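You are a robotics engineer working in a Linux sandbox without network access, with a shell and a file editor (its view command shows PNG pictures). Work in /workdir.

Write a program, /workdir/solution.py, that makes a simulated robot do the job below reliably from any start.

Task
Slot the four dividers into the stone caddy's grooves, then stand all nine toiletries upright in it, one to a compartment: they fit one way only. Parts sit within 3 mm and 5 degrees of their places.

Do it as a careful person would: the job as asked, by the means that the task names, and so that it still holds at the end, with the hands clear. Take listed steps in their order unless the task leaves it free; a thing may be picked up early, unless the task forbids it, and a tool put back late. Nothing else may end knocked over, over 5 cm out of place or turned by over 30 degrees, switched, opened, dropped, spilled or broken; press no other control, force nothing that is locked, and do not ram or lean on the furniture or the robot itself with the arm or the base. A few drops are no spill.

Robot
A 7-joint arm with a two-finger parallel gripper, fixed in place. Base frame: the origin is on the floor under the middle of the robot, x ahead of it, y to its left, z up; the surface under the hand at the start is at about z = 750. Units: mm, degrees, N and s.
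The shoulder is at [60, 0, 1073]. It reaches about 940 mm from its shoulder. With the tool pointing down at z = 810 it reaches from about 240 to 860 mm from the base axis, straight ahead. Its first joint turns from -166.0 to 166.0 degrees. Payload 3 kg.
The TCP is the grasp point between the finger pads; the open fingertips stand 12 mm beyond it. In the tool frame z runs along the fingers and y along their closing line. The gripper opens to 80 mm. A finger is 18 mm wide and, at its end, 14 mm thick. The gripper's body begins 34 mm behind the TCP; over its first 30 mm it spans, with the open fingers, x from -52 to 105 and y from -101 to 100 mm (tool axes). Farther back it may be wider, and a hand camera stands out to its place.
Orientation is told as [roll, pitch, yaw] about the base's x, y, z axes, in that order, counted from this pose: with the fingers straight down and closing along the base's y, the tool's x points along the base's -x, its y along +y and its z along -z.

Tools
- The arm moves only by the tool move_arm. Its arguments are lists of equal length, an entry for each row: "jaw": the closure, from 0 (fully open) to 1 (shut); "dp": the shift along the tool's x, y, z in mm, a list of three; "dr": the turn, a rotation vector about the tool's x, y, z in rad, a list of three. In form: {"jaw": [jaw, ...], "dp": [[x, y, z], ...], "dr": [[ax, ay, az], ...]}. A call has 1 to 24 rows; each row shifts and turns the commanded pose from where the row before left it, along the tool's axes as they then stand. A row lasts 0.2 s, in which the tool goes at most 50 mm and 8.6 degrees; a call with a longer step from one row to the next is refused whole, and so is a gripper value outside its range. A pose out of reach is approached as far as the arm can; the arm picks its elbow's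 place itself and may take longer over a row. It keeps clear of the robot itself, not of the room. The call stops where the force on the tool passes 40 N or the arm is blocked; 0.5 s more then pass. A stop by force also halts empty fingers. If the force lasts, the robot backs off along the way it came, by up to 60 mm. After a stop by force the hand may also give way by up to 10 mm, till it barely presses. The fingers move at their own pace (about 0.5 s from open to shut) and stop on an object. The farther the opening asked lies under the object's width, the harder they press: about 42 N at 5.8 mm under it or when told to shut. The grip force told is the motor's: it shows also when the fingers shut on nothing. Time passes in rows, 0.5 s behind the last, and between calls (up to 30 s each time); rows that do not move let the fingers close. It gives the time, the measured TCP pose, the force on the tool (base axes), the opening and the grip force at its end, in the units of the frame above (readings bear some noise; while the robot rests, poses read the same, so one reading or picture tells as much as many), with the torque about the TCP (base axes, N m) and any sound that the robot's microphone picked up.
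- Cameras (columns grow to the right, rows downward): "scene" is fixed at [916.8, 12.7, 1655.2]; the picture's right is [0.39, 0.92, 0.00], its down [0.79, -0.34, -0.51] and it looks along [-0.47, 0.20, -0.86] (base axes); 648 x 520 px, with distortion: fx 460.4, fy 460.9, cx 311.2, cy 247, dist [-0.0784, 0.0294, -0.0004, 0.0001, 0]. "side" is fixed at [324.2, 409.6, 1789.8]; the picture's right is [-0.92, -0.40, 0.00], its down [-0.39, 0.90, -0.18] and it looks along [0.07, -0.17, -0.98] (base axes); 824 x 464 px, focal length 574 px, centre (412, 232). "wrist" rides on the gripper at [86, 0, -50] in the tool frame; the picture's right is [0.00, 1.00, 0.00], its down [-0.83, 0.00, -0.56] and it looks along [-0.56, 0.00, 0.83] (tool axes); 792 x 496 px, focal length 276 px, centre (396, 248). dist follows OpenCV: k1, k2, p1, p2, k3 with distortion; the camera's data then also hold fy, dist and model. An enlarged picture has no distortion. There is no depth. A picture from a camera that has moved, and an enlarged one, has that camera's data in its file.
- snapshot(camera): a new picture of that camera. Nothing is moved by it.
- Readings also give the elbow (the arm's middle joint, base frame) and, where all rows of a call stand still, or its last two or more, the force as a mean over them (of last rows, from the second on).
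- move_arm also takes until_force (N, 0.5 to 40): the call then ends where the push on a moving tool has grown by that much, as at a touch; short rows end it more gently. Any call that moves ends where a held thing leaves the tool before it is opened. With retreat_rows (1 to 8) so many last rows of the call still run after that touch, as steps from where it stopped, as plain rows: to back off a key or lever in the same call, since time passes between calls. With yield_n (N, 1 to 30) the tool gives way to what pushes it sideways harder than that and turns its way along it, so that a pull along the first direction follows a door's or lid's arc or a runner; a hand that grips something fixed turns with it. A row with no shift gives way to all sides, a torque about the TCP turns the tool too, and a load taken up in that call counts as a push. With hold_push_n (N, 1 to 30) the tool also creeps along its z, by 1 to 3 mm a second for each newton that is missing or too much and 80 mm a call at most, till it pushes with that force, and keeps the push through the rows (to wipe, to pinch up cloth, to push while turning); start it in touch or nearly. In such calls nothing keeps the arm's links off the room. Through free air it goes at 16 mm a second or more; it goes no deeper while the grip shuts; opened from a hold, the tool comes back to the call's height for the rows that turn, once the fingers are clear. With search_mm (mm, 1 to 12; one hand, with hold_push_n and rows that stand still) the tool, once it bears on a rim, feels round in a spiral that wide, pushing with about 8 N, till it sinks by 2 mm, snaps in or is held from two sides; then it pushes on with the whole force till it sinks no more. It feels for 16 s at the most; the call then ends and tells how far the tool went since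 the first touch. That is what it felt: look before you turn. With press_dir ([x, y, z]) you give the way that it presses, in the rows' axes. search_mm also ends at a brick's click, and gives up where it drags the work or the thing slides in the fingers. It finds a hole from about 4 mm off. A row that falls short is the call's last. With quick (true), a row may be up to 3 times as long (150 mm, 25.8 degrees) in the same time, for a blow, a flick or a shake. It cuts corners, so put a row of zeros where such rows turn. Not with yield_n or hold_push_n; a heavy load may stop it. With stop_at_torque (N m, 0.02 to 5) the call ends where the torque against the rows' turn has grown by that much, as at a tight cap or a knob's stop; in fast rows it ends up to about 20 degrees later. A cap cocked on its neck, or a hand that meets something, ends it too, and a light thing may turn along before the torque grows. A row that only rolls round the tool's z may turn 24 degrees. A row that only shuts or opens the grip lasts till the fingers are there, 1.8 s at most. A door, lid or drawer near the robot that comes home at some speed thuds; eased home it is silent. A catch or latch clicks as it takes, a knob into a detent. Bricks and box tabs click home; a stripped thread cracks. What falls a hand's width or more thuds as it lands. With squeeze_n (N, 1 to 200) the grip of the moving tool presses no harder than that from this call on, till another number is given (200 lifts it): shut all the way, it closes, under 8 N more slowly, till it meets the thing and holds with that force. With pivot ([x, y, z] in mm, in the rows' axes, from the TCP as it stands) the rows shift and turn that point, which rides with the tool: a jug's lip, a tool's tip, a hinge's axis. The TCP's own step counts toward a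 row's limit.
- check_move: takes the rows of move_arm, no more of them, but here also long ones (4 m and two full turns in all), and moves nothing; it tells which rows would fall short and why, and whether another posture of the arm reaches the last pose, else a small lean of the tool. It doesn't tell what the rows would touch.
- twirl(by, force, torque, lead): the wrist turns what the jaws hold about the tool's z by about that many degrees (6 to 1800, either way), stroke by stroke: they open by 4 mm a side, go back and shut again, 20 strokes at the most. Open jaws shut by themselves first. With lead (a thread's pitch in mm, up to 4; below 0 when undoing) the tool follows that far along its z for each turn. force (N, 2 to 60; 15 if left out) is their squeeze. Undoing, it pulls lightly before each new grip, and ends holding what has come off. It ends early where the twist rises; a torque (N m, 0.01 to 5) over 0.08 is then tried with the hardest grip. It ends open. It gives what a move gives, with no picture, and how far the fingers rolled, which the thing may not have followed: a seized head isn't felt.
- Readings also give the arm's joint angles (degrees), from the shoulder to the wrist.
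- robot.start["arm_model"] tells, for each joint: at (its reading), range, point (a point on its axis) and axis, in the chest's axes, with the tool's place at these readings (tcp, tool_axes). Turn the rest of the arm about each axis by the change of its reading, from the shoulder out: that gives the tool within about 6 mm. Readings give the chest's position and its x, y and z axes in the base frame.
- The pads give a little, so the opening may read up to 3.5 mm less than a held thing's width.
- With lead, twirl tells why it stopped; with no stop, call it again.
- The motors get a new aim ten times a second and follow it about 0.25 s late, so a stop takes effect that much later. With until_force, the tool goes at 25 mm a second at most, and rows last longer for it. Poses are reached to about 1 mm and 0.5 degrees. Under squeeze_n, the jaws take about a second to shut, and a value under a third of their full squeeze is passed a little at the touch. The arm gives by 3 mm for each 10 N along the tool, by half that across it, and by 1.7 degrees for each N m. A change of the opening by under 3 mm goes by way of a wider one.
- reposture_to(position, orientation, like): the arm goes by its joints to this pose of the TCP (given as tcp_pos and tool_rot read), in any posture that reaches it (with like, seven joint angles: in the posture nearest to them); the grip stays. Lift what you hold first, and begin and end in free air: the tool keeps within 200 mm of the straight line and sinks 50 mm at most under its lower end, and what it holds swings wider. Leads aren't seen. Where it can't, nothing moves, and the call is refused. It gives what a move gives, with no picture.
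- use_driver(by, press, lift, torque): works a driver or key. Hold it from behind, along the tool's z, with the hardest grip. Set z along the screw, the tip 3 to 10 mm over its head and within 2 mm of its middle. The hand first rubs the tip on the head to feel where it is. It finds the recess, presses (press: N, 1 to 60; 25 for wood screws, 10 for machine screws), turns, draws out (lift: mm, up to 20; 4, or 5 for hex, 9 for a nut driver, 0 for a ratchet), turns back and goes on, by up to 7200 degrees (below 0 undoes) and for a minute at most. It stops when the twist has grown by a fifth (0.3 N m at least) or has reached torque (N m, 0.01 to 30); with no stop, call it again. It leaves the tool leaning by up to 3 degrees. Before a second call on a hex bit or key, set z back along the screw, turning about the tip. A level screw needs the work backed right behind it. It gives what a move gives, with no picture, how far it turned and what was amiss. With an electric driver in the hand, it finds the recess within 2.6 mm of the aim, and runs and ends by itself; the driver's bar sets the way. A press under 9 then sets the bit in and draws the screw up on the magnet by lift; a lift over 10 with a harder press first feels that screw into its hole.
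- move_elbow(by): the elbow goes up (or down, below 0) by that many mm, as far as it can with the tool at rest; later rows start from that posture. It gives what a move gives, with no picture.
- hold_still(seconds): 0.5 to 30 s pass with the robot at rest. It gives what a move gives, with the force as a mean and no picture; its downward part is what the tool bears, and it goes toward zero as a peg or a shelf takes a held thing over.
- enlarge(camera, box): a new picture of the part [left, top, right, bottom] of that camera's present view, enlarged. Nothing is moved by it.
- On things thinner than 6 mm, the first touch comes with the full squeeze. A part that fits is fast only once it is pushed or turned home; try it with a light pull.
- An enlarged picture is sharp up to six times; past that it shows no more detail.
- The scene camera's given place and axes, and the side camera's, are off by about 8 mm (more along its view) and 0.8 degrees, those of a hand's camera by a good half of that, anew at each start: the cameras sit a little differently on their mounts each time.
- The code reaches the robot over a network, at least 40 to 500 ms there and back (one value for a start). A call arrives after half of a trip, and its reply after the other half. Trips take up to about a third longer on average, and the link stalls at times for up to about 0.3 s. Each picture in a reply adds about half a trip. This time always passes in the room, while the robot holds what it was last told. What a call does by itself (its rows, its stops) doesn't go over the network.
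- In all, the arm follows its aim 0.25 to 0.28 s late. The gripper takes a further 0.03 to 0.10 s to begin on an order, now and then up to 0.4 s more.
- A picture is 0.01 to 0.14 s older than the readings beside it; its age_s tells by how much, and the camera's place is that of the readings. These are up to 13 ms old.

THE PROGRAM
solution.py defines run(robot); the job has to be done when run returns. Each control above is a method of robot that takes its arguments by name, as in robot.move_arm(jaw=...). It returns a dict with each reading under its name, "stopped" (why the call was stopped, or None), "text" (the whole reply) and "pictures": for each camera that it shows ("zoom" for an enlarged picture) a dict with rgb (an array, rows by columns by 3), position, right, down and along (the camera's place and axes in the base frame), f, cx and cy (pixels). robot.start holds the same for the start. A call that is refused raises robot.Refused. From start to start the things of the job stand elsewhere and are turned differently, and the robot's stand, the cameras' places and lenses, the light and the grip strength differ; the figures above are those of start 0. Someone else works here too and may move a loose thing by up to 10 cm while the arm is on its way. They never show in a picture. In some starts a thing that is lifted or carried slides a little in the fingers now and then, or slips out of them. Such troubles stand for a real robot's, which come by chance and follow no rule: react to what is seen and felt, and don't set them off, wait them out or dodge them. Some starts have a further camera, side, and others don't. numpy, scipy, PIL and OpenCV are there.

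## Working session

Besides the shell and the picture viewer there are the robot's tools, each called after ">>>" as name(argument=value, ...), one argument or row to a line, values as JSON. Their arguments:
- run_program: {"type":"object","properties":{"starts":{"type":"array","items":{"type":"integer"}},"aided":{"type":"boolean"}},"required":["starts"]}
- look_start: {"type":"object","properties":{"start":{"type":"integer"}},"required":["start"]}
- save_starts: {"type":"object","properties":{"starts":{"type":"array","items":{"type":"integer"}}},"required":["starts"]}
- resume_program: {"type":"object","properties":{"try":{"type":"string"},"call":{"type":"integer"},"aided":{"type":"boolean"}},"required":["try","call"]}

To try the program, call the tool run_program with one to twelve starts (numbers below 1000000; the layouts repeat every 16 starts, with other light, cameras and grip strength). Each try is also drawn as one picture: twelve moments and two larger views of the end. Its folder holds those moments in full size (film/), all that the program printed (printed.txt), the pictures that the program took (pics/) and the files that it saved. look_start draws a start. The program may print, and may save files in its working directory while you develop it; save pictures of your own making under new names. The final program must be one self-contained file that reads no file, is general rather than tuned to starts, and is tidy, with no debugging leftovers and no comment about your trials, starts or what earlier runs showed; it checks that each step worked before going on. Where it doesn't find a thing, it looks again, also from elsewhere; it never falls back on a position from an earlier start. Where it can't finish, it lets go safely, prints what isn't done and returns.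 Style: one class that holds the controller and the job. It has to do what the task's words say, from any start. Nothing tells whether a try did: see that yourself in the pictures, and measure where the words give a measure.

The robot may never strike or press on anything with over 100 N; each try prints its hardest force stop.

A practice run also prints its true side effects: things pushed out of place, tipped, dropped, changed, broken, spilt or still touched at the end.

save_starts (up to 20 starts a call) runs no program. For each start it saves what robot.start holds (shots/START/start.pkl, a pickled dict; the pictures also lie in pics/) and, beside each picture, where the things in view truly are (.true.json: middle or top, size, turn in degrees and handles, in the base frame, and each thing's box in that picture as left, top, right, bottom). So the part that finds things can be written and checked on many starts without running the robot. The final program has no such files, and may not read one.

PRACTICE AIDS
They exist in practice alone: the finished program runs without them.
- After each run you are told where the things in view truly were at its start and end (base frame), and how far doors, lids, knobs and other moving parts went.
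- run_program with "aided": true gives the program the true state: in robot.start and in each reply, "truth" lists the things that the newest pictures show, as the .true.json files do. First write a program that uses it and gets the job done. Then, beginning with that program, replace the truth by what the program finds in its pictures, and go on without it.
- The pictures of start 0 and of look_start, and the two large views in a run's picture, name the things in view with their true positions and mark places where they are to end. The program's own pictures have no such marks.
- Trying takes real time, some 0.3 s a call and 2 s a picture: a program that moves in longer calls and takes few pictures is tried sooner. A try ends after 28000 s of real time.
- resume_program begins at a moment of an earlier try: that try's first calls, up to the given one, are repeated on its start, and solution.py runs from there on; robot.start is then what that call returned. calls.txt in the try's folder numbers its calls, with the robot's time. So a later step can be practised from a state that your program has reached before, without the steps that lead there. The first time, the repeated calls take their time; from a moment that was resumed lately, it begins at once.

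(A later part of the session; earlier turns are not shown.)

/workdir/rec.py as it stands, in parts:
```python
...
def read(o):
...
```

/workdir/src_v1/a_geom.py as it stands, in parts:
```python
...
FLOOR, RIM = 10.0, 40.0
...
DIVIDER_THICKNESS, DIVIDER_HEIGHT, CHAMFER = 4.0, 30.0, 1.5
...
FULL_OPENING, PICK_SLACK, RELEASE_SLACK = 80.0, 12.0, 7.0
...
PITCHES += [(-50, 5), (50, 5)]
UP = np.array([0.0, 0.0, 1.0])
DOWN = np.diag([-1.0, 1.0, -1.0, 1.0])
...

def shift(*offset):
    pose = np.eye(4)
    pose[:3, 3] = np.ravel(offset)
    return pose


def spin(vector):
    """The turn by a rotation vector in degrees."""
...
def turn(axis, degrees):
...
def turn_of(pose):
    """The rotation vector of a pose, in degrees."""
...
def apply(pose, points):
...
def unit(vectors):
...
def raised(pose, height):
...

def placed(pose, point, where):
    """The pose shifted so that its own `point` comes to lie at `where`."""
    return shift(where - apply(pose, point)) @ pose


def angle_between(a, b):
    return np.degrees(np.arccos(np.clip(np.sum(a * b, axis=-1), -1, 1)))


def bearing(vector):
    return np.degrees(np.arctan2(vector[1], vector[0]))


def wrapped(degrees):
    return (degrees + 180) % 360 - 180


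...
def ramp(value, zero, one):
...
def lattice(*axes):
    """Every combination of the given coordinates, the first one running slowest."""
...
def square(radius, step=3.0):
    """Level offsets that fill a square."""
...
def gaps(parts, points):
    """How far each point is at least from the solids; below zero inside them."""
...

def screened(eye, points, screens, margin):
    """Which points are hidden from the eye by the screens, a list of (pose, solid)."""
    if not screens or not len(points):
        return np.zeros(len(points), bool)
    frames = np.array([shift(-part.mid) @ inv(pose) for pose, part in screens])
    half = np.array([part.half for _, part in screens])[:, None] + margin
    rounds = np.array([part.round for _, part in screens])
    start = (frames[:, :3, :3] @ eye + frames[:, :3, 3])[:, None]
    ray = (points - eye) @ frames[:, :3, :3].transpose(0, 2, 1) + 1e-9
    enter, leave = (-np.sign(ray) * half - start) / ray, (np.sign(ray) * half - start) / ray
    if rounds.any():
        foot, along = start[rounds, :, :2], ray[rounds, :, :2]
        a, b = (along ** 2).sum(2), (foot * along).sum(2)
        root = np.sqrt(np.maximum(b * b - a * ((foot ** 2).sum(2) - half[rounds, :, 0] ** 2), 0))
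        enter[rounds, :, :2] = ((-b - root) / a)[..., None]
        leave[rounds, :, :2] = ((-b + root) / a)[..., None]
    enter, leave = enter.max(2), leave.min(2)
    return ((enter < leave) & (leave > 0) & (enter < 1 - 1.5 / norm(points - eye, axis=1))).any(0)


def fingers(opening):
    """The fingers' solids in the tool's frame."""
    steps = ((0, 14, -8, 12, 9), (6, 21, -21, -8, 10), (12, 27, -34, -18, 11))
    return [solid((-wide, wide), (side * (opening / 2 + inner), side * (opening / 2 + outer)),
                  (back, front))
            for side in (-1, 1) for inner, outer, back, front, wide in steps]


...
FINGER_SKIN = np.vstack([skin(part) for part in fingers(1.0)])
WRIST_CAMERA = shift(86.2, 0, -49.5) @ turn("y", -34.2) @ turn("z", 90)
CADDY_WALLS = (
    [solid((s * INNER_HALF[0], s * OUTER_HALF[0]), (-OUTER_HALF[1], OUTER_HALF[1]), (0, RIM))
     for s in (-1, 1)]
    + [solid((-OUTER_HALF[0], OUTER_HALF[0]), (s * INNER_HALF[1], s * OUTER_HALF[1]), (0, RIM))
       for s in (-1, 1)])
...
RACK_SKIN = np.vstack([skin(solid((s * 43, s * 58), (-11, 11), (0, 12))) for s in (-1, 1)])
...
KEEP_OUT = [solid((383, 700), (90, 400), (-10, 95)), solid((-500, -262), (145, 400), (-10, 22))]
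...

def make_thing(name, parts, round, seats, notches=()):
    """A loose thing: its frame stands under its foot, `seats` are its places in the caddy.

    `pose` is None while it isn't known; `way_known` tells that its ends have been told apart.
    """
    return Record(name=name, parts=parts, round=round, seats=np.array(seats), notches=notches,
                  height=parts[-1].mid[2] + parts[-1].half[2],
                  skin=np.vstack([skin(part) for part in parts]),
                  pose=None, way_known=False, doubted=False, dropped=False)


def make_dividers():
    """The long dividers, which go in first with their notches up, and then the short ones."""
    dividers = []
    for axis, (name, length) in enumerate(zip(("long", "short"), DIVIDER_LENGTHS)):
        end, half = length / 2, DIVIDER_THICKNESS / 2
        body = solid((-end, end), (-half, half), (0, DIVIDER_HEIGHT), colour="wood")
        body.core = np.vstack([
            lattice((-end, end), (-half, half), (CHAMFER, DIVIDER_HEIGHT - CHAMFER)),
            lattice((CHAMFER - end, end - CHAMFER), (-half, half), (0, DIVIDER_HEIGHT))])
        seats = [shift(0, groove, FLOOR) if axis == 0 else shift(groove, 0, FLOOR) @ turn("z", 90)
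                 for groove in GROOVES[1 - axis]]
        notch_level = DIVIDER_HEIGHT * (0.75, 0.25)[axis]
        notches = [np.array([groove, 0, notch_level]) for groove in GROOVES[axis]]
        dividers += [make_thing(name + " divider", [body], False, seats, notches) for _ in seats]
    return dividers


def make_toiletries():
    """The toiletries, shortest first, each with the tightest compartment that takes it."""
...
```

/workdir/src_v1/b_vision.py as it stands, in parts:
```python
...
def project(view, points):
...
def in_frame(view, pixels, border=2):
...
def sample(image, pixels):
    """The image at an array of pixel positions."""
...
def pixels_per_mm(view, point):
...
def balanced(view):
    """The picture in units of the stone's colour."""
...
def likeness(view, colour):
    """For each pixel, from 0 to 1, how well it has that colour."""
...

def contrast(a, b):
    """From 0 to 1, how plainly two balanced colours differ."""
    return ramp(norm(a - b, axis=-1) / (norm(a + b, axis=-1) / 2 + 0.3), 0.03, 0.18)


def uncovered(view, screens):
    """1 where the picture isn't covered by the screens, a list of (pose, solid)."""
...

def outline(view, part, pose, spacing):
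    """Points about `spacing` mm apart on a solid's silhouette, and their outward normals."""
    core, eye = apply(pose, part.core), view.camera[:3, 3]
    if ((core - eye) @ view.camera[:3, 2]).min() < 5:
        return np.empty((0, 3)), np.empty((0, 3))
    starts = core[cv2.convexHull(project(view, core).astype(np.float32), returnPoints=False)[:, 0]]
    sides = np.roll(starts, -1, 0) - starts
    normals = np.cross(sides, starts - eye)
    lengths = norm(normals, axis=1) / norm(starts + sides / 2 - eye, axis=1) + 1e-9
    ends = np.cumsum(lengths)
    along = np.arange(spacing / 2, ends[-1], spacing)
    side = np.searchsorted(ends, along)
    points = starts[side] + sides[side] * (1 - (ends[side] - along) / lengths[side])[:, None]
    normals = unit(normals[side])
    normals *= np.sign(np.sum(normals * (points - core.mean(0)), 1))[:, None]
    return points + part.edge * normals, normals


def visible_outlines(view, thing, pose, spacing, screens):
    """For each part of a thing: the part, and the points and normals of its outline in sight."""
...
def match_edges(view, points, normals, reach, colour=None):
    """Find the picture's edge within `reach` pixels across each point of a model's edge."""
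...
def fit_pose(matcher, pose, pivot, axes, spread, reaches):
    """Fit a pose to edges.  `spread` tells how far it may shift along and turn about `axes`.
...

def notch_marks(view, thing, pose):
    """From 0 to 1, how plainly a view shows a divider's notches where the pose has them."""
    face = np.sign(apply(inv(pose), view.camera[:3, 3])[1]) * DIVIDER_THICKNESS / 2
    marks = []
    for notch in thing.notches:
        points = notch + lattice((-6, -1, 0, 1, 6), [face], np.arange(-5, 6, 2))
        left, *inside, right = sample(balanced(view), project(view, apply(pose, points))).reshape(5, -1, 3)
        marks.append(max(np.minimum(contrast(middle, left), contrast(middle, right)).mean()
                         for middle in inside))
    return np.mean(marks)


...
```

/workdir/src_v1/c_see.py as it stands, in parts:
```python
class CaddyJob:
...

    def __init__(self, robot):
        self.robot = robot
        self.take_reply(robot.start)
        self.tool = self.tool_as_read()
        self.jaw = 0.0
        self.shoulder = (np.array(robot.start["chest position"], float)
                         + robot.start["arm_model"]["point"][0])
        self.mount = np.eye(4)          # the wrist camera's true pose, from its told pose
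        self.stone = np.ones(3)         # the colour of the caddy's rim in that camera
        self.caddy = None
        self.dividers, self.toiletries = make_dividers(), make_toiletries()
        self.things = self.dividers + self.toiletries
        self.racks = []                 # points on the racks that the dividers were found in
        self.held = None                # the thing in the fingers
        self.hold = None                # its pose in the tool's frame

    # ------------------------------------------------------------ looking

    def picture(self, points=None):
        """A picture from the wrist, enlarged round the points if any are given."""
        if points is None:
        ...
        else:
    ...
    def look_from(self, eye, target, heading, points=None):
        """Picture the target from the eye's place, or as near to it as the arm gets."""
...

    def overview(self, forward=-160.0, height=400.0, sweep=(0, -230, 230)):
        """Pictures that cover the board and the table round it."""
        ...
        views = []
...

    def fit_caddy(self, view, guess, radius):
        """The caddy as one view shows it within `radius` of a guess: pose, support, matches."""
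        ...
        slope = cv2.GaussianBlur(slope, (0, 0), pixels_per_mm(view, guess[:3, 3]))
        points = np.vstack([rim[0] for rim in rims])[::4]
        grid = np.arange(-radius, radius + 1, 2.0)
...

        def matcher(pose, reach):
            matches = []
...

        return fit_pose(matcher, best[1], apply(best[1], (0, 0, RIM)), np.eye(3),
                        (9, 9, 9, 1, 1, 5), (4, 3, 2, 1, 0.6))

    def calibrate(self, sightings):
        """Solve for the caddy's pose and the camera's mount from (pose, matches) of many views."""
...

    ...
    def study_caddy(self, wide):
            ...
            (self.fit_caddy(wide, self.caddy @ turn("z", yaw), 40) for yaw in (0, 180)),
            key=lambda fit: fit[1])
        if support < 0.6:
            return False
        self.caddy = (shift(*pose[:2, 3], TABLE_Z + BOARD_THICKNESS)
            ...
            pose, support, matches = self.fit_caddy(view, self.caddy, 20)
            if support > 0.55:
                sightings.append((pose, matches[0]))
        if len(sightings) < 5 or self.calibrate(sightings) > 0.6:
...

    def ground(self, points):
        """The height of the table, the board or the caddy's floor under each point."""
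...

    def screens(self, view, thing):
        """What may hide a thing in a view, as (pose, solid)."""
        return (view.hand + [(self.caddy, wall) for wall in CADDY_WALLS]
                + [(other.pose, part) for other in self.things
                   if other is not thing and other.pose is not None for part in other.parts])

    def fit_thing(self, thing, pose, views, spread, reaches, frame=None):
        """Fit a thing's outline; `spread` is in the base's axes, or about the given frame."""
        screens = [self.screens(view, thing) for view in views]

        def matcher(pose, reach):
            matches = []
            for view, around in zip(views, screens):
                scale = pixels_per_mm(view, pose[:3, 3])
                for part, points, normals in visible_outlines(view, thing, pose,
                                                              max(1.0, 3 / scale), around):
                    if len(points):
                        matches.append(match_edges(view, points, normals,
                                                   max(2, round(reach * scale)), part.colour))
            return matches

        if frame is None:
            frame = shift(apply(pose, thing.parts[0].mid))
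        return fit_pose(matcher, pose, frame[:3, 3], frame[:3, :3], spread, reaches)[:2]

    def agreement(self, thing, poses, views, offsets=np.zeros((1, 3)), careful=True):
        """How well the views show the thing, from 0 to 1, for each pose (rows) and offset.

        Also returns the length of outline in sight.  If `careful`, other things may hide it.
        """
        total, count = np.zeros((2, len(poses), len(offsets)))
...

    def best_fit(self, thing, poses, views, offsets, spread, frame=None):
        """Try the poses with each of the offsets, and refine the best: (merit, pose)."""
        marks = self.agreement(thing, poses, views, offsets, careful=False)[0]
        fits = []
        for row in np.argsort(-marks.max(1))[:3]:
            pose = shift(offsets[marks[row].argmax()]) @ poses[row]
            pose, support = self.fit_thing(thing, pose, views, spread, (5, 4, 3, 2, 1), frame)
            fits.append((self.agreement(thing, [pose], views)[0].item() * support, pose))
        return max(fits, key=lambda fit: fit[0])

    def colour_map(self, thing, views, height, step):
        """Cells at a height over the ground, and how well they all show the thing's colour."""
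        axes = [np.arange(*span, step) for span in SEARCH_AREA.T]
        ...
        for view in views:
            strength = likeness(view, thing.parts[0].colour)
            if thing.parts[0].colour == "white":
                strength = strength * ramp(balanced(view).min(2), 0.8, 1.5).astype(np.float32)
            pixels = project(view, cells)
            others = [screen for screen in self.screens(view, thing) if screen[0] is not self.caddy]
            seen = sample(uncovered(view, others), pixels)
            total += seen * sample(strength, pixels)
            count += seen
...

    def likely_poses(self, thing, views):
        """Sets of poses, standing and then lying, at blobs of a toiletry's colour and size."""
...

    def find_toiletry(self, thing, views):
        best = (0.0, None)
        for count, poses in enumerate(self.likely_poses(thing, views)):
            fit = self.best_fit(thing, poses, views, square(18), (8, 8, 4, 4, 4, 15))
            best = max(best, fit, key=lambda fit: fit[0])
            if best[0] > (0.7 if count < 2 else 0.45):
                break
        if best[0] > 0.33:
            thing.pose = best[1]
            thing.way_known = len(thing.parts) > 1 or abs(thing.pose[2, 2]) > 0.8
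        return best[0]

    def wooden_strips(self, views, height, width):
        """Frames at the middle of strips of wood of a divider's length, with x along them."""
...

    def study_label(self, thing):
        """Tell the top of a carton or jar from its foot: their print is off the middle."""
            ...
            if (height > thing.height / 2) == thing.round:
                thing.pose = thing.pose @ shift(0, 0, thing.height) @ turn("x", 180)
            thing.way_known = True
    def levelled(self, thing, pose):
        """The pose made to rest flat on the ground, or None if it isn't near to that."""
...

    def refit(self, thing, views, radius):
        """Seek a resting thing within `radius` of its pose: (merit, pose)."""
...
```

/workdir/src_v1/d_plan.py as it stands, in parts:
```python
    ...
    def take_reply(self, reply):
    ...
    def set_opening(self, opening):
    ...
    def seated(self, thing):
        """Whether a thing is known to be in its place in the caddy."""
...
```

View /workdir/v/a.png

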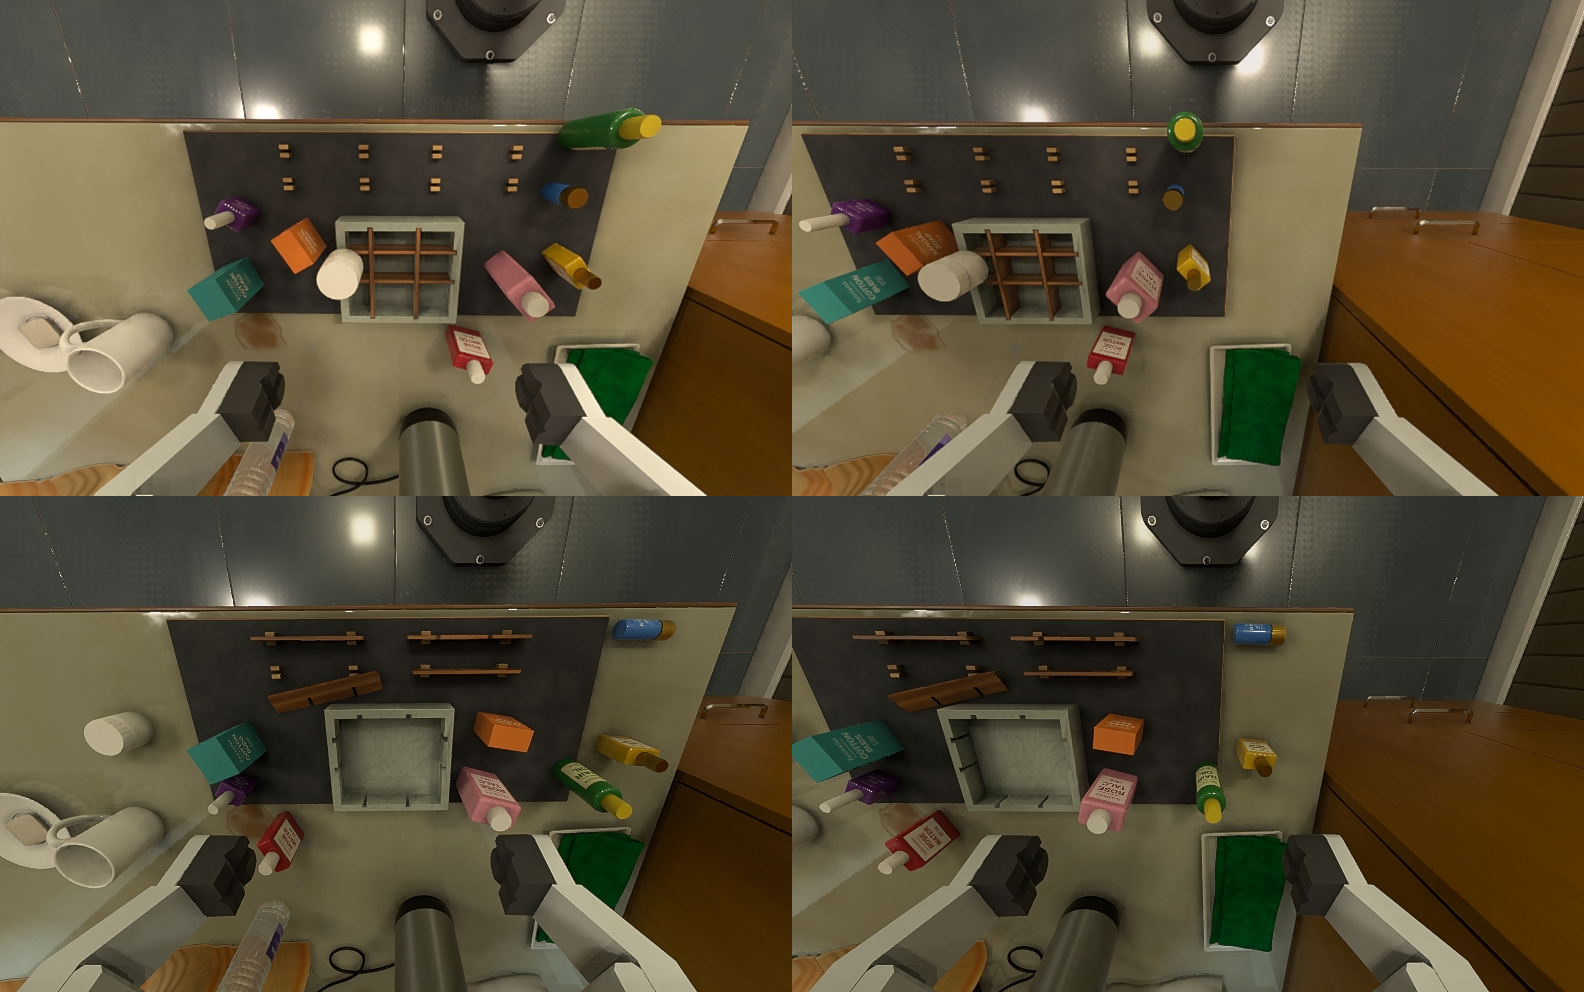

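```bash
cd /workdir
python - <<'E'
import re
p='src/a_geom.py'; s=open(p).read()
s=s.replace('shift(86.2, 0, -49.5)','shift(86.1, 0, -49.6)')
old=s[s.index('def screened('):s.index('def fingers(')]
new='''def first_hits(eye, points, screens, margin):
    """At what share of their length the rays from the eye to the points meet one of the screens,
    a list of (pose, solid)."""
    if not screens or not len(points):
        return np.full(len(points), np.inf)
    frames = np.array([shift(-part.mid) @ inv(pose) for pose, part in screens])
    half = np.array([part.half for _, part in screens])[:, None] + margin
    rounds = np.array([part.round for _, part in screens])
    start = (frames[:, :3, :3] @ eye + frames[:, :3, 3])[:, None]
    ray = (points - eye) @ frames[:, :3, :3].transpose(0, 2, 1) + 1e-9
    enter, leave = (-np.sign(ray) * half - start) / ray, (np.sign(ray) * half - start) / ray
    if rounds.any():
        foot, along = start[rounds, :, :2], ray[rounds, :, :2]
        a, b = (along ** 2).sum(2), (foot * along).sum(2)
        root = np.sqrt(np.maximum(b * b - a * ((foot ** 2).sum(2) - half[rounds, :, 0] ** 2), 0))
        enter[rounds, :, :2] = ((-b - root) / a)[..., None]
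        leave[rounds, :, :2] = ((-b + root) / a)[..., None]
    enter, leave = enter.max(2), leave.min(2)
    return np.where((enter < leave) & (leave > 0), enter, np.inf).min(0)


def screened(eye, points, screens, margin):
    """Which points the screens hide from the eye."""
    return first_hits(eye, points, screens, margin) < 1 - 1.5 / norm(points - eye, axis=1)


'''
s=s.replace(old,new)
old=s[s.index('def make_thing('):s.index('def make_dividers(')]
new='''def make_thing(name, parts, round, seats, notches=()):
    """A loose thing: its frame stands under its foot, `seats` are its places in the caddy.

    `pose` is None while it isn't known, and `lost_at` is where it last slipped from the fingers.
    `way_known` tells that its ends have been told apart.
    """
    height = parts[-1].mid[2] + parts[-1].half[2]
    return Record(name=name, parts=parts, round=round, seats=np.array(seats), notches=notches,
                  height=height, middle=height / 2 * UP,
                  skin=np.vstack([skin(part) for part in parts]),
                  pose=None, lost_at=None, way_known=False, doubted=False)


'''
s=s.replace(old,new)
s=s.replace('''def placed(pose, point, where):
    """The pose shifted so that its own `point` comes to lie at `where`."""
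    return shift(where - apply(pose, point)) @ pose
''','''def placed(pose, point, where):
    """The pose shifted so that its own `point` comes to lie at `where`."""
    return shift(where - apply(pose, point)) @ pose


def flipped(thing, pose, axis):
    """A thing's pose after half a turn about one of its own axes, through its middle."""
    return pose @ placed(turn(axis, 180), thing.middle, thing.middle)


def pointing_down(closing):
    """The tool's axes for a closing line, with the fingers as near to straight down as may be."""
    frame, under = np.eye(4), unit(closing * closing[2] - UP)
    frame[:3, :3] = np.c_[np.cross(closing, under), closing, under]
    return frame
''')
open(p,'w').write(s)

p='src/b_vision.py'; s=open(p).read()
s=s.replace('''def contrast(a, b):''','''def body_likeness(view, colour):
    """The likeness, with white counted the more, the brighter it is than the stone."""
    if colour != "white":
        return likeness(view, colour)
    return likeness(view, colour) * ramp(balanced(view).min(2), 0.8, 1.5).astype(np.float32)


def contrast(a, b):''')
s=s.replace('''def outline(view, part, pose, spacing):''','''def depth_map(view, screens):
    """For each pixel, how far ahead of the camera the screens are."""
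    rows, columns = (np.arange(1.5, size, 4) for size in view.size[::-1])
    rays = np.c_[(lattice(rows, columns)[:, ::-1] - view.centre) / view.f,
                 np.ones(len(rows) * len(columns))]
    depths = first_hits(view.camera[:3, 3], apply(view.camera, rays), screens, 0.5)
    depths = np.minimum(depths, 1e4).astype(np.float32).reshape(len(rows), -1)
    return cv2.resize(depths, tuple(view.size), interpolation=cv2.INTER_NEAREST)


def outline(view, part, pose, spacing):''')
s=s.replace('''def notch_marks(view, thing, pose):''','''def breed(score, spots, scatter):
    """Poses in any attitude near the spots, bred from random ones for a high `score`.

    `score(turns, places)` rates rotation matrices with their positions.  The best come first.
    """
    chance, lines, brood = np.random.default_rng(0), 48, 20
    turns = Rotation.random(6000, chance)
    places = chance.choice(spots, len(turns)) + chance.normal(0, scatter, (len(turns), 3))
    marks = score(turns.as_matrix(), places)
    for size in np.geomspace(1, 0.06, 28):
        if len(marks) > lines * brood:
            best = np.argsort(-marks)[:lines]
        else:
            best = marks.reshape(lines, brood).argmax(1) + brood * np.arange(lines)
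        parents = np.repeat(best, brood)
        change = chance.normal(0, size, (len(parents), 6)) * (chance.random((len(parents), 6)) < 0.5)
        change[::brood] = 0
        turns = turns[parents] * Rotation.from_rotvec(0.45 * change[:, :3])
        places = places[parents] + 11 * change[:, 3:]
        marks = score(turns.as_matrix(), places)
    best = marks.reshape(lines, brood).argmax(1) + brood * np.arange(lines)
    return [shift(places[index]) @ spin(turns[index].as_rotvec(degrees=True))
            for index in best[np.argsort(-marks[best])]]


def notch_marks(view, thing, pose):''')
open(p,'w').write(s)
E
python - <<'E'
p='/workdir/src/c_see.py'; s=open(p).read()
def sub(a,b,new):
    global s
    i=s.index(a); j=s.index(b,i) if b else len(s)
    s=s[:i]+new+s[j:]
sub('    def __init__','    # ------------------------------------------------------------ looking','''    def __init__(self, robot):
        self.robot = robot
        self.take_reply(robot.start)    # sets the tool's pose, the opening, force and torque
        self.aim, self.jaw = self.tool, 0.0     # as commanded
        self.trim = np.zeros(3)         # what the arm lacks of its aim, as learnt in short steps
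        self.shoulder = (np.array(robot.start["chest position"], float)
                         + robot.start["arm_model"]["point"][0])
        self.mount = np.eye(4)          # the wrist camera's true pose, from its told pose
        self.stone = np.ones(3)         # the colour of the caddy's rim in that camera
        self.caddy = None
        self.dividers, self.toiletries = make_dividers(), make_toiletries()
        self.things = self.dividers + self.toiletries
        self.racks = []                 # points on the racks that the dividers were found in
        self.held = None                # the thing in the fingers
        self.hold = None                # its pose in the tool's frame
        self.gripped = None             # how it looked there when it was taken

''')
sub('    def overview(','    def fit_caddy(','''    def look_round(self, target, points):
        """Close pictures of the points round a target, from four sides."""
        facing = bearing(target - self.shoulder)
        return [self.look_from(target + apply(turn("z", facing + heading), (-back, 0, height)),
                               target, heading, points)
                for heading, back, height in ((-85, 140, 200), (0, -70, 250), (0, 140, 200),
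                                              (85, 140, 200))]

    def overview(self, forward=-160.0, height=400.0, sweep=(0, -230, 230)):
        """Pictures that cover the board and the table round it."""
        self.set_opening(FULL_OPENING)
        views = []
        for x in sweep:
            eye = apply(self.caddy, (x, forward, height))
            target = apply(self.caddy, (x, forward + 70, 0))
            heading = bearing(self.caddy[:3, 1]) - bearing(target - self.shoulder)
            views.append(self.look_from(eye, target, wrapped(heading)))
        return views

''')
sub('        points = np.vstack([rim[0] for rim in rims])[::4]','        def matcher(pose, reach):','''        corners = np.vstack([rim[0] for rim in rims])[::4]
        grid = np.arange(-radius, radius + 1, 2.0)
        offsets, nearer = lattice(grid, grid, [0]), unit((view.camera - guess)[:3, 3])

        def search(pose):
            fit = sample(slope, project(view, apply(pose, corners) + offsets[:, None])).mean(1)
            return fit.max(), shift(offsets[fit.argmax()]) @ pose

''')
sub('        return fit_pose(matcher, best[1]','    def calibrate(','''        fits = []
        for distance in range(-24, 25, 8):
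            pose = max((search(shift(distance * nearer) @ guess @ turn("z", yaw))
                        for yaw in np.linspace(-radius / 5, radius / 5, 7)), key=first)[1]
            fits.append(fit_pose(matcher, pose, apply(pose, (0, 0, RIM)), np.eye(3),
                                 (9, 9, 9, 1, 1, 5), (4, 3, 2, 1, 0.6)))
        return max(fits, key=lambda fit: fit[1])

''')
s=s.replace("if support < 0.6:\n            return False","if support < 0.7:\n            return False")
s=s.replace("            if support > 0.55:\n","            if support > 0.78:\n")
sub('    def screens(','    def fit_thing(','''    def screens(self, view, thing):
        """What may hide a thing in a view, as (pose, solid)."""
        return (view.hand + [(self.caddy, wall) for wall in CADDY_WALLS]
                + [(other.pose, part) for other in self.things
                   if other is not thing and other.pose is not None for part in other.parts])

''')
sub('    def fit_thing(','    def agreement(','''    def fit_thing(self, thing, pose, views, spread, reaches, frame=None):
        """Fit a thing's outline: (merit from 0 to 1, pose).

        `spread` is in the base's axes, or about the given frame.
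        """
        screens = [self.screens(view, thing) for view in views]

        def matcher(pose, reach):
            matches = []
            for view, around in zip(views, screens):
                scale = pixels_per_mm(view, pose[:3, 3])
                for part, points, normals in visible_outlines(view, thing, pose,
                                                              max(1.0, 3 / scale), around):
                    if len(points):
                        matches.append(match_edges(view, points, normals,
                                                   max(2, round(reach * scale)), part.colour))
            return matches

        if frame is None:
            frame = shift(apply(pose, thing.parts[0].mid))
        pose, support, _ = fit_pose(matcher, pose, frame[:3, 3], frame[:3, :3], spread, reaches)
        return support * self.agreement(thing, [pose], views)[0].item(), pose

''')
sub('    def best_fit(','    def colour_map(','''    def best_fit(self, thing, poses, views, offsets, spread, frame=None):
        """Try the poses with each of the offsets, and refine the best: (merit, pose)."""
        marks = self.agreement(thing, poses, views, offsets, careful=False)[0]
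        return max((self.fit_thing(thing, shift(offsets[marks[row].argmax()]) @ poses[row], views,
                                   spread, (5, 4, 3, 2, 1), frame)
                    for row in np.argsort(-marks.max(1))[:3]), key=first)

''')
s=s.replace('''            strength = likeness(view, thing.parts[0].colour)
            if thing.parts[0].colour == "white":
                strength = strength * ramp(balanced(view).min(2), 0.8, 1.5).astype(np.float32)
''','')
s=s.replace("total += seen * sample(strength, pixels)","total += seen * sample(body_likeness(view, thing.parts[0].colour), pixels)")
sub('    def find_toiletry(','    def wooden_strips(','''    def find_toiletry(self, thing, views):
        """The best fit of a toiletry that stands or lies on the ground: (merit, pose)."""
        best = (0.0, None)
        for count, poses in enumerate(self.likely_poses(thing, views)):
            best = max(best, self.best_fit(thing, poses, views, square(18), (8, 8, 4, 4, 4, 15)),
                       key=first)
            if best[0] > (0.7 if count < 2 else 0.45):
                break
        return best

''')
sub('    def wooden_strips(','    def study_label(','''    def wooden_strips(self, thing, views):
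        """Poses of upright dividers under strips of wood of about their length."""
        step = 2.0
        cells, wood = self.colour_map(thing, views, DIVIDER_HEIGHT - 1, step)
        local = lattice(np.arange(-56, 57) * step, np.arange(-56, 57) * step, [0])
        merit, way = np.zeros((2, *wood.shape), np.float32)
        for yaw in np.arange(0, 180, 2.0):
            along, across = np.abs(apply(turn("z", -yaw), local)[:, :2].T)
            inside = (along < 68) & (across < 2)
            beside = (along < 68) & (np.abs(across - 12) < 2)
            beyond = (np.abs(along - 98) < 12) & (across < 2)
            kernel = inside / inside.sum() - beside / beside.sum() - beyond / beyond.sum()
            response = cv2.filter2D(wood, -1, kernel.reshape(113, 113).astype(np.float32))
            way[response > merit] = yaw
            merit = np.maximum(merit, response)
        merit, way = merit.ravel(), way.ravel() + bearing(self.caddy[:3, 0])
        for _ in range(7):
            best = merit.argmax()
            if merit[best] < 0.2:
                return
            strip = shift(cells[best]) @ turn("z", way[best])
            yield raised(strip, 1 - DIVIDER_HEIGHT)
            merit[(np.abs(apply(inv(strip), cells)[:, :2]) < (90, 14)).all(1)] = 0

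    def missing_dividers(self):
        """One divider of each kind of which any is sought in the racks."""
        return list({thing.name: thing for thing in self.dividers
                     if thing.pose is None and thing.lost_at is None}.values())

    def find_dividers(self, views):
        """Look closely at each strip of wood, from either side, till no divider is missing."""
        for guess in self.wooden_strips(self.missing_dividers()[0], views):
            middle = apply(guess, (0, 0, DIVIDER_HEIGHT / 2))
            corners = apply(guess, lattice((-105, 105), (-15, 15), (0, DIVIDER_HEIGHT)))
            side = guess[:3, 1] * np.sign(guess[:3, 1] @ (middle - self.shoulder))
            heading = bearing(side) - bearing(middle - self.shoulder)
            for eye in middle + 215 * UP + 105 * np.array([side, -side]):
                close = [self.look_from(eye, middle, heading, corners)]
                if self.identify_divider(guess, close, views):
                    break
            if not self.missing_dividers():
                return

    def identify_divider(self, guess, close, views):
        """Tell which of the missing dividers, if any, is near the guess, and which way round."""
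        offsets = lattice(np.arange(-24, 25, 2.0), (-3, 0, 3), [0]) @ guess[:3, :3].T
        fits = []
        for thing in self.missing_dividers():
            pose = self.best_fit(thing, [guess], close, offsets, (4, 4, 1, 1, 1, 3))[1]
            merit, pose = self.fit_thing(thing, pose, close + views, (3, 3, 2, 2, 2, 2), (2, 1))
            if merit > 0.25:
                fits.append((thing, pose))
        thing = self.read_notches(fits, close)
        if thing is not None and len(self.racks) < len(self.dividers) and not self.seated(thing):
            rack = placed(guess, (0, 0, 0), (*thing.pose[:2, 3], guess[2, 3]))
            self.racks.append(apply(rack, RACK_SKIN))
        return thing is not None

    def read_notches(self, fits, views):
        """Of (divider, pose) fits, adopt the one and the way round that the notches bear out."""
        readings = sorted(((max(notch_marks(view, thing, way) for view in views), thing, way)
                           for thing, pose in fits
                           for way in [pose] + [flipped(thing, pose, axis) for axis in "xyz"]),
                          key=first, reverse=True)
        if not readings or readings[0][0] < readings[1][0] + 0.2:
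            return None
        _, thing, pose = readings[0]
        thing.pose, thing.way_known = pose, True
        return thing

    def swarm(self, thing, views, spots, scatter):
        """Distinct poses in any attitude near the spots that fit a thing's colours, best first."""
        chance, clues = np.random.default_rng(0), []
        for part in thing.parts:
            points = np.vstack([chance.permutation(part.core)[:12], chance.permutation(skin(part))])
            points = points[:48 if part is thing.parts[0] else 20]
            clues.append((part.colour, points - np.sign(points - part.mid) * 0.7 - thing.middle))
        maps = []
        for view in views:
            screens = self.screens(view, thing)
            layers = {}
            for colour, _ in clues:
                unexplained = uncovered(view, [one for one in screens if one[1].colour == colour])
                worth = body_likeness(view, colour) * unexplained + 1.5 * (likeness(view, colour) - 1)
                layers[colour] = cv2.GaussianBlur(worth.astype(np.float32), (0, 0), 1.5)
            maps.append((view, depth_map(view, screens), layers))

        def score(turns, places):
            total = np.zeros(len(places))
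            for colour, points in clues:
                points = points @ turns.transpose(0, 2, 1) + places[:, None]
                ever = np.zeros(points.shape[:2], bool)
                for view, depths, layers in maps:
                    pixels = project(view, points)
                    ahead = (points - view.camera[:3, 3]) @ view.camera[:3, 2]
                    seen = in_frame(view, pixels) & (ahead < sample(depths, pixels) + 2)
                    total += (seen * sample(layers[colour], pixels)).sum(1) / len(views)
                    ever |= seen
                sunk = ramp(self.ground(points) - points[..., 2], 1, 6)
                total -= (0.3 * ~ever + 2 * sunk).sum(1)
            return total

        distinct = []
        for pose in breed(score, spots, scatter):
            pose = pose @ shift(-thing.middle)
            shape = KDTree(apply(pose, thing.skin))
            if all(shape.query(apply(other, thing.skin[::3]))[0].max() > 7 for other in distinct):
                distinct.append(pose)
        return distinct

    def seek(self, thing, views):
        """Search for a thing that may lie anyhow: in the views, and then from close by."""
        maps = [self.colour_map(thing, views, height, 5.0) for height in (4, 25, 55)]
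        cells = np.vstack([cells for cells, _ in maps])
        blobs = np.hstack([(blob - cv2.blur(blob, (25, 25))).ravel() for _, blob in maps])
        blobs[gaps(KEEP_OUT, apply(inv(self.caddy), cells)) < 0] = 0
        guesses = self.swarm(thing, views, cells[np.argsort(-blobs)[:250]], 8)[:12]
        fits = [self.fit_thing(thing, pose, views, (5, 5, 5, 8, 8, 8), (5, 3, 2)) for pose in guesses]
        if not thing.notches:
            fits.append(self.find_toiletry(thing, views))
        visited = []
        for merit, guess in sorted(fits, key=first, reverse=True):
            if merit < 0.08 or len(visited) == 3:
                break
            middle = apply(guess, thing.middle)
            if all(norm(middle - spot) > 40 for spot in visited):
                visited.append(middle)
                if self.study_closely(thing, guess):
                    return

    def study_closely(self, thing, guess):
        """Find a thing's pose near a rough guess, from pictures all round it."""
        middle = apply(guess, thing.middle)
        margin = lattice((-18, 18), (-18, 18), (-10, 10))
        views = self.look_round(middle, np.vstack(apply(guess, thing.skin) + margin[:, None]))
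        guesses = [guess] + self.swarm(thing, views, middle[None], 12)[:10]
        merit, pose = max((self.fit_thing(thing, pose, views, (5, 5, 5, 8, 8, 8), (5, 4, 3, 2, 1))
                           for pose in guesses), key=first)
        if merit < 0.25:
            return False
        pose = self.fit_resting(thing, pose, views)[1]
        if thing.notches:
            if self.read_notches([(thing, pose)], views) is None:
                thing.pose, thing.way_known = pose, False
        else:
            self.adopt(thing, pose)
        return True

    def adopt(self, thing, pose):
        """Take a toiletry's pose.  One without a cap is taken to stand on its foot only if it
        can't have turned over."""
        if len(thing.parts) == 1 and pose[2, 2] < 0:
            pose = flipped(thing, pose, "x")
        tumbled = thing.lost_at is not None and (
            thing.lost_at[2, 2] < 0.9 or norm((pose - thing.lost_at)[:2, 3]) > 40)
        thing.pose = pose
        thing.way_known = len(thing.parts) > 1 or (pose[2, 2] > 0.8 and not tumbled)

''')
s=s.replace('thing.pose = thing.pose @ shift(0, 0, thing.height) @ turn("x", 180)','thing.pose = flipped(thing, thing.pose, "x")')
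sub('    def refit(',None,'''    def fit_resting(self, thing, pose, views):
        """Refine the pose of a thing at rest, flat on the ground if it is so: (merit, pose)."""
        level = self.levelled(thing, pose)
        if level is None:
            return self.fit_thing(thing, pose, views, (1.5, 1.5, 1, 1, 1, 1.5), (3, 2, 1))
        return self.fit_thing(thing, level, views, (2.5, 2.5, 0.1, 0.05, 0.05, 3), (3, 2, 1))

    def refit(self, thing, views, radius):
        """Seek a thing at its pose, or else within `radius` of it: (merit, pose)."""
        near = self.fit_resting(thing, thing.pose, views)
        merit, pose = self.best_fit(thing, [thing.pose], views, square(radius), (4, 4, 2, 2, 2, 5))
        return self.fit_resting(thing, pose, views) if merit > near[0] + 0.15 else near

    def in_sight(self, thing, views):
        """The share of a thing's outline that the best of the views shows."""
        whole = 4 * np.sort(thing.parts[0].half)[1:].sum()
        return max(self.agreement(thing, [thing.pose], [view])[1].item() for view in views) / whole

    def missing(self):
        return [thing for thing in self.things if thing.pose is None]

    def survey(self):
        """Look over the table: confirm the loose things that are known, and seek the others."""
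        views = []
        for forward, height in ((-160, 400), (20, 380), (-90, 270)):
            views += self.overview(forward, height)
            for thing in self.things:
                if (thing.pose is not None and not self.seated(thing)
                        and self.in_sight(thing, views) > 0.3):
                    merit, pose = self.refit(thing, views, 6)
                    thing.pose = pose if merit > 0.2 else None
            for thing in reversed(self.missing()):
                if thing.lost_at is None and not thing.notches:
                    merit, pose = self.find_toiletry(thing, views)
                    if merit > 0.33:
                        self.adopt(thing, pose)
            if self.missing_dividers():
                self.find_dividers(views)
            for thing in self.missing():
                if thing.lost_at is not None or len(views) > 3:
                    self.seek(thing, views)
            if not self.missing():
                return

    def review(self, thing):
        """Look again at a thing from above it.  Tells if it and its neighbours are as thought."""
        views, was = [self.picture()], apply(thing.pose, thing.middle)
        merit, pose = self.refit(thing, views, 12)
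        thing.pose = pose if merit > 0.22 else None
        for other in self.toiletries:
            if (other is not thing and other.pose is not None and not other.doubted
                    and norm(other.pose[:3, 3] - was) < 280 and not self.seated(other)
                    and self.in_sight(other, views) > 0.5 and self.refit(other, views, 3)[0] < 0.2):
                other.pose, other.doubted = None, True
                return False
        return thing.pose is not None and norm(apply(pose, thing.middle) - was) < 4

    def sight_of(self, hold):
        """Picture the held thing, and fit it in the plane between the pads from the given hold."""
        thing = self.held
        view = self.picture(apply(self.tool @ hold, thing.skin))
        merit, pose = self.fit_thing(thing, self.tool @ hold, [view], IN_HAND, (3, 2, 1, 0.6),
                                     self.tool)
        return Record(view=view, tool=self.tool, hold=hold, seen=inv(self.tool) @ pose, merit=merit)

    def note_hold(self, planned, resting):
        """Measure how a thing sits in the fingers that have just closed on it.

        The pads square it up across them; the rest follows from where it rests.
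        """
        thing, hold = self.held, planned
        view = self.picture(apply(self.tool @ hold, thing.skin))
        if resting:
            error = inv(self.tool) @ thing.pose @ inv(planned)
            hold = shift(error[:3, 3] * (1, 0, 1)) @ turn("y", turn_of(error)[1]) @ planned
            level = shift(self.tool[:3, 3]) @ pointing_down(self.tool[:3, 1])
            merit, pose = self.fit_thing(thing, self.tool @ hold, [view],
                                         (1.5, 0.1, 0.1, 0.05, 0.05, 0.05), (3, 2, 1, 0.6), level)
            if merit > 0.2:
                hold = inv(self.tool) @ pose
        merit, pose = self.fit_thing(thing, self.tool @ hold, [view], IN_HAND, (3, 2, 1, 0.6),
                                     self.tool)
        self.gripped = Record(view=view, tool=self.tool, hold=hold, merit=merit,
                              seen=inv(self.tool) @ pose)
        self.hold, thing.pose = hold, self.tool @ hold

    def check_hold(self):
        """See whether the held thing has slid or swung since it was taken, and allow for it."""
        thing, then = self.held, self.gripped
        views = [self.picture(apply(self.tool @ self.hold, thing.skin))]
        merit, pose = self.fit_thing(thing, self.tool @ then.hold, views, IN_HAND, (3, 2, 1, 0.6),
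                                     self.tool)
        hold = inv(self.tool) @ pose @ inv(then.seen) @ then.hold
        if norm(apply(hold, thing.skin) - apply(then.hold, thing.skin), axis=1).max() < 1.3:
            hold = then.hold
        if merit < max(0.75 * then.merit, 0.2):
            swung = [self.tool @ turn("y", pitch) @ then.hold for pitch in range(-39, 40, 3)]
            slides = square(20, 2)[:, [0, 2, 1]] @ self.tool[:3, :3].T
            better, pose = self.best_fit(thing, swung, views, slides, (3, 0.3, 3, 0.2, 3, 0.2),
                                         self.tool)
            now, before = (self.agreement(thing, [tool @ inv(self.tool) @ pose], [view])[0].item()
                           for tool, view in ((self.tool, views[0]), (then.tool, then.view)))
            if better > max(merit + 0.12, 0.6 * then.merit) and now > before + 0.12:
                hold = inv(self.tool) @ pose
        self.hold, thing.pose = hold, self.tool @ hold
''')
sub('    def sight_of(','    def note_hold(','')
s=s.replace("            key=lambda fit: fit[1])\n        if support","            key=lambda fit: fit[1])\n        if support")
open(p,'w').write(s)

p='/workdir/src/a_geom.py'; s=open(p).read()
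s=s.replace('''UP = np.array([0.0, 0.0, 1.0])''','''# How far a thing may have slid along and swung about the tool's axes, between the pads.
IN_HAND = (1.5, 0.2, 1.5, 0.1, 1.5, 0.1)
UP = np.array([0.0, 0.0, 1.0])''')
s=s.replace('''def shift(*offset):''','''def first(items):
    return items[0]


def shift(*offset):''')
open(p,'w').write(s)
E
```

```text
(no output)
```

```bash
cd /workdir; ls resume.txt 2>&1; wc -l src/*.py; diff -q src src_v1; grep -n "    def \|^def " src/c_see.py; grep -n "first\b" src/*.py | head -30
```

```text
ls: cannot access 'resume.txt': No such file or directory
  322 src/a_geom.py
  297 src/b_vision.py
  548 src/c_see.py
  324 src/d_plan.py
  142 src/e_job.py
 1633 total
Files src/a_geom.py and src_v1/a_geom.py differ
Files src/b_vision.py and src_v1/b_vision.py differ
Files src/c_see.py and src_v1/c_see.py differ
5:    def __init__(self, robot):
24:    def picture(self, points=None):
41:    def calibrated(self, view):
45:    def look_from(self, eye, target, heading, points=None):
54:    def look_round(self, target, points):
62:    def overview(self, forward=-160.0, height=400.0, sweep=(0, -230, 230)):
73:    def fit_caddy(self, view, guess, radius):
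85:        def search(pose):
89:        def matcher(pose, reach):
107:    def calibrate(self, sightings):
127:    def find_caddy(self):
137:    def study_caddy(self, wide):
162:    def ground(self, points):
169:    def screens(self, view, thing):
175:    def fit_thing(self, thing, pose, views, spread, reaches, frame=None):
182:        def matcher(pose, reach):
198:    def agreement(self, thing, poses, views, offsets=np.zeros((1, 3)), careful=True):
215:    def best_fit(self, thing, poses, views, offsets, spread, frame=None):
222:    def colour_map(self, thing, views, height, step):
236:    def likely_poses(self, thing, views):
255:    def find_toiletry(self, thing, views):
265:    def wooden_strips(self, thing, views):
289:    def missing_dividers(self):
294:    def find_dividers(self, views):
308:    def identify_divider(self, guess, close, views):
323:    def read_notches(self, fits, views):
335:    def swarm(self, thing, views, spots, scatter):
352:        def score(turns, places):
375:    def seek(self, thing, views):
395:    def study_closely(self, thing, guess):
413:    def adopt(self, thing, pose):
423:    def study_label(self, thing):
439:    def levelled(self, thing, pose):
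452:    def fit_resting(self, thing, pose, views):
459:    def refit(self, thing, views, radius):
465:    def in_sight(self, thing, views):
470:    def missing(self):
473:    def survey(self):
496:    def review(self, thing):
509:    def note_hold(self, planned, resting):
530:    def check_hold(self):
src/a_geom.py:72:def first(items):
src/a_geom.py:150:    """Every combination of the given coordinates, the first one running slowest."""
src/a_geom.py:271:    first, second = GROOVES[axis]
src/a_geom.py:273:    spans = ((-INNER_HALF[axis], first - half), (first + half, second - half),
src/a_geom.py:292:    """The long dividers, which go in first with their notches up, and then the short ones."""
src/a_geom.py:309:    """The toiletries, shortest first, each with the tightest compartment that takes it."""
src/b_vision.py:211:    `score(turns, places)` rates rotation matrices with their positions.  The best come first.
src/c_see.py:102:                        for yaw in np.linspace(-radius / 5, radius / 5, 7)), key=first)[1]
src/c_see.py:220:                    for row in np.argsort(-marks.max(1))[:3]), key=first)
src/c_see.py:260:                       key=first)
src/c_see.py:328:                          key=first, reverse=True)
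src/c_see.py:336:        """Distinct poses in any attitude near the spots that fit a thing's colours, best first."""
src/c_see.py:386:        for merit, guess in sorted(fits, key=first, reverse=True):
src/c_see.py:402:                           for pose in guesses), key=first)
src/d_plan.py:30:        for first in range(0, len(path) - 1, 24):
src/d_plan.py:31:            stretch = path[first:first + 25]
src/d_plan.py:315:        """The move that brings a thing on, or first one that clears the way for it."""
```

```bash
cd /workdir; cat t_plan.py; cat t_see2.py | head -60
```

```text
import pickle,time,sys,json,glob,numpy as np
from main import *
np.set_printoptions(precision=1,suppress=True,linewidth=170)
class R: pass
def world(s,flip=0):
    st=pickle.load(open(f'shots/{s}/start.pkl','rb')); r=R(); r.start=st; j=CaddyJob(r)
    T={}
    for f in glob.glob(f'shots/{s}/pics/*.true.json'):
        for t in json.load(open(f))['things']: T[t['name']]=t
    d=json.load(open(f'shots/{s}/pics/000_side.true.json'))['things'][0]; j.caddy=shift(d['centre'])@turn('z',d['yaw'])@shift(100,164,-15)
    for d,(u,v) in zip(j.dividers,((-100,-164),(100,-122),(100,-164),(-100,-122))):
        d.pose=j.caddy@shift(u,v,0)@turn('z',180*(u>0)); d.way_known=True; j.racks.append(apply(d.pose,RACK_SKIN))
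    for th in j.toiletries:
        t=T[th.name]; R_=turn('z',t['yaw'])
        if t['tilt']>45:
            thick=t['foot_top_z'][1]-t['foot_top_z'][0]
            roll=0 if th.round or abs(thick-t['size'][1])<abs(thick-t['size'][0]) else 90
            R_=turn('z',t['yaw']+180*flip)@turn('x',90)@turn('z',roll)
        th.pose=placed(R_,(0,0,th.height/2),np.array(t['centre'])); th.way_known=True
        lv=j.levelled(th,th.pose)
        if lv is not None: th.pose=lv
    return j,any(T[th.name]['tilt']>45 for th in j.toiletries)
def fake_travel(j,goal):
    path=j.way_across(goal); level=j.safe_level(path)
    path=np.array([raised(p,max(level-p[2,3],0)) for p in path]); span,roll,able=j.posture(path)
    j.tool=goal; j.reply=dict(j.reply); j.reply['joint angles']=[0]*6+[j.posture(goal)[1]]
    return '' if able.all() else '!%d/%d(sp%.0f)'%((~able).sum(),len(able),span.max())
if __name__=='__main__':
  for s in map(int,sys.argv[1:]) if sys.argv[1:] else range(16):
    for flip in (0,1):
        j,lying=world(s,flip)
        if flip and not lying: continue
        t0=time.time(); out=[]; n=0; worst=0
        for th in j.things:
            for k in range(8):
                if j.seated(th): break
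                t=time.time(); m=j.next_move(th); worst=max(worst,time.time()-t)
                if m is None: out.append('NOWAY '+th.name); break
                a,b=m.thing.pose@inv(m.hold),m.target@inv(m.hold)
                j.width=80; w=fake_travel(j,a); j.held,j.hold,j.width=m.thing,m.hold,m.width; w+=fake_travel(j,b); j.held=None
                m.thing.pose=m.target; n+=1
                ta,tb=[angle_between(x[:3,2],-UP) for x in (a,b)]
                if w or not j.seated(m.thing) or m.cost>9 or max(ta,tb)>15:
                    out.append('%s%s c%.0f t%.0f/%.0f s%.0f/%.0f%s'%(m.thing.name[:5],'' if j.seated(m.thing) else '->%s%s'%(apply(inv(j.caddy),m.target[:3,3])[:2].round().astype(int),'' if m.target[2,2]>.9 else 'L'),m.cost,ta,tb,j.posture(a)[0],j.posture(b)[0],w))
        print(s,flip,'moves',n,'%.0fs worst %.1f'%(time.time()-t0,worst),'; '.join(out),flush=True)
from t_dbg import *
for s in (0,6,9):
    j,T,V,by=setup(s); W=[v for _,v in V[:3]]
    for th in j.toiletries[::-1]:
        t=time.time(); m=j.find_toiletry(th,W); tr=[x for x in T if x['name']==th.name][0]
        if th.pose is None: print(th.name,'LOST',m); continue
        lab=''
        if len(th.parts)==1:
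            vs=[v for t_,v in V if t_==th.name]
            th.pose,_=j.fit_thing(th,th.pose,vs,(4,4,2,1,1,5),(3,2,1))
            lab=[(round(a),round(h/th.height,2)) for a,h in (print_on(v,th,j.screens(v,th)) for v in vs)]
        print('  %-18s %.2f'%(th.name,m),apply(th.pose,(0,0,th.height/2))-tr['centre'],'tilt %.1f/%d yaw %.1f/%d  %.1fs'%(angle_between(th.pose[:3,2],UP),tr['tilt'],bearing(th.pose[:3,0])%180,tr['yaw']%180,time.time()-t),lab)
    D=[v for t,v in V if t=='div']
    for st in list(j.wooden_strips(W,29,4)):
        loc=apply(inv(j.caddy),st[:3,3]); t=time.time()
        ok=j.identify_divider(st@shift(0,0,-29),[D[0 if loc[0]<0 else 2]],W); print('strip',loc,ok,'%.1f'%(time.time()-t))
    print([None if d.pose is None else np.r_[apply(inv(j.caddy),d.pose[:3,3]),bearing(d.pose[:3,0])-by,d.pose[2,2]].round(1).tolist() for d in j.dividers])
```

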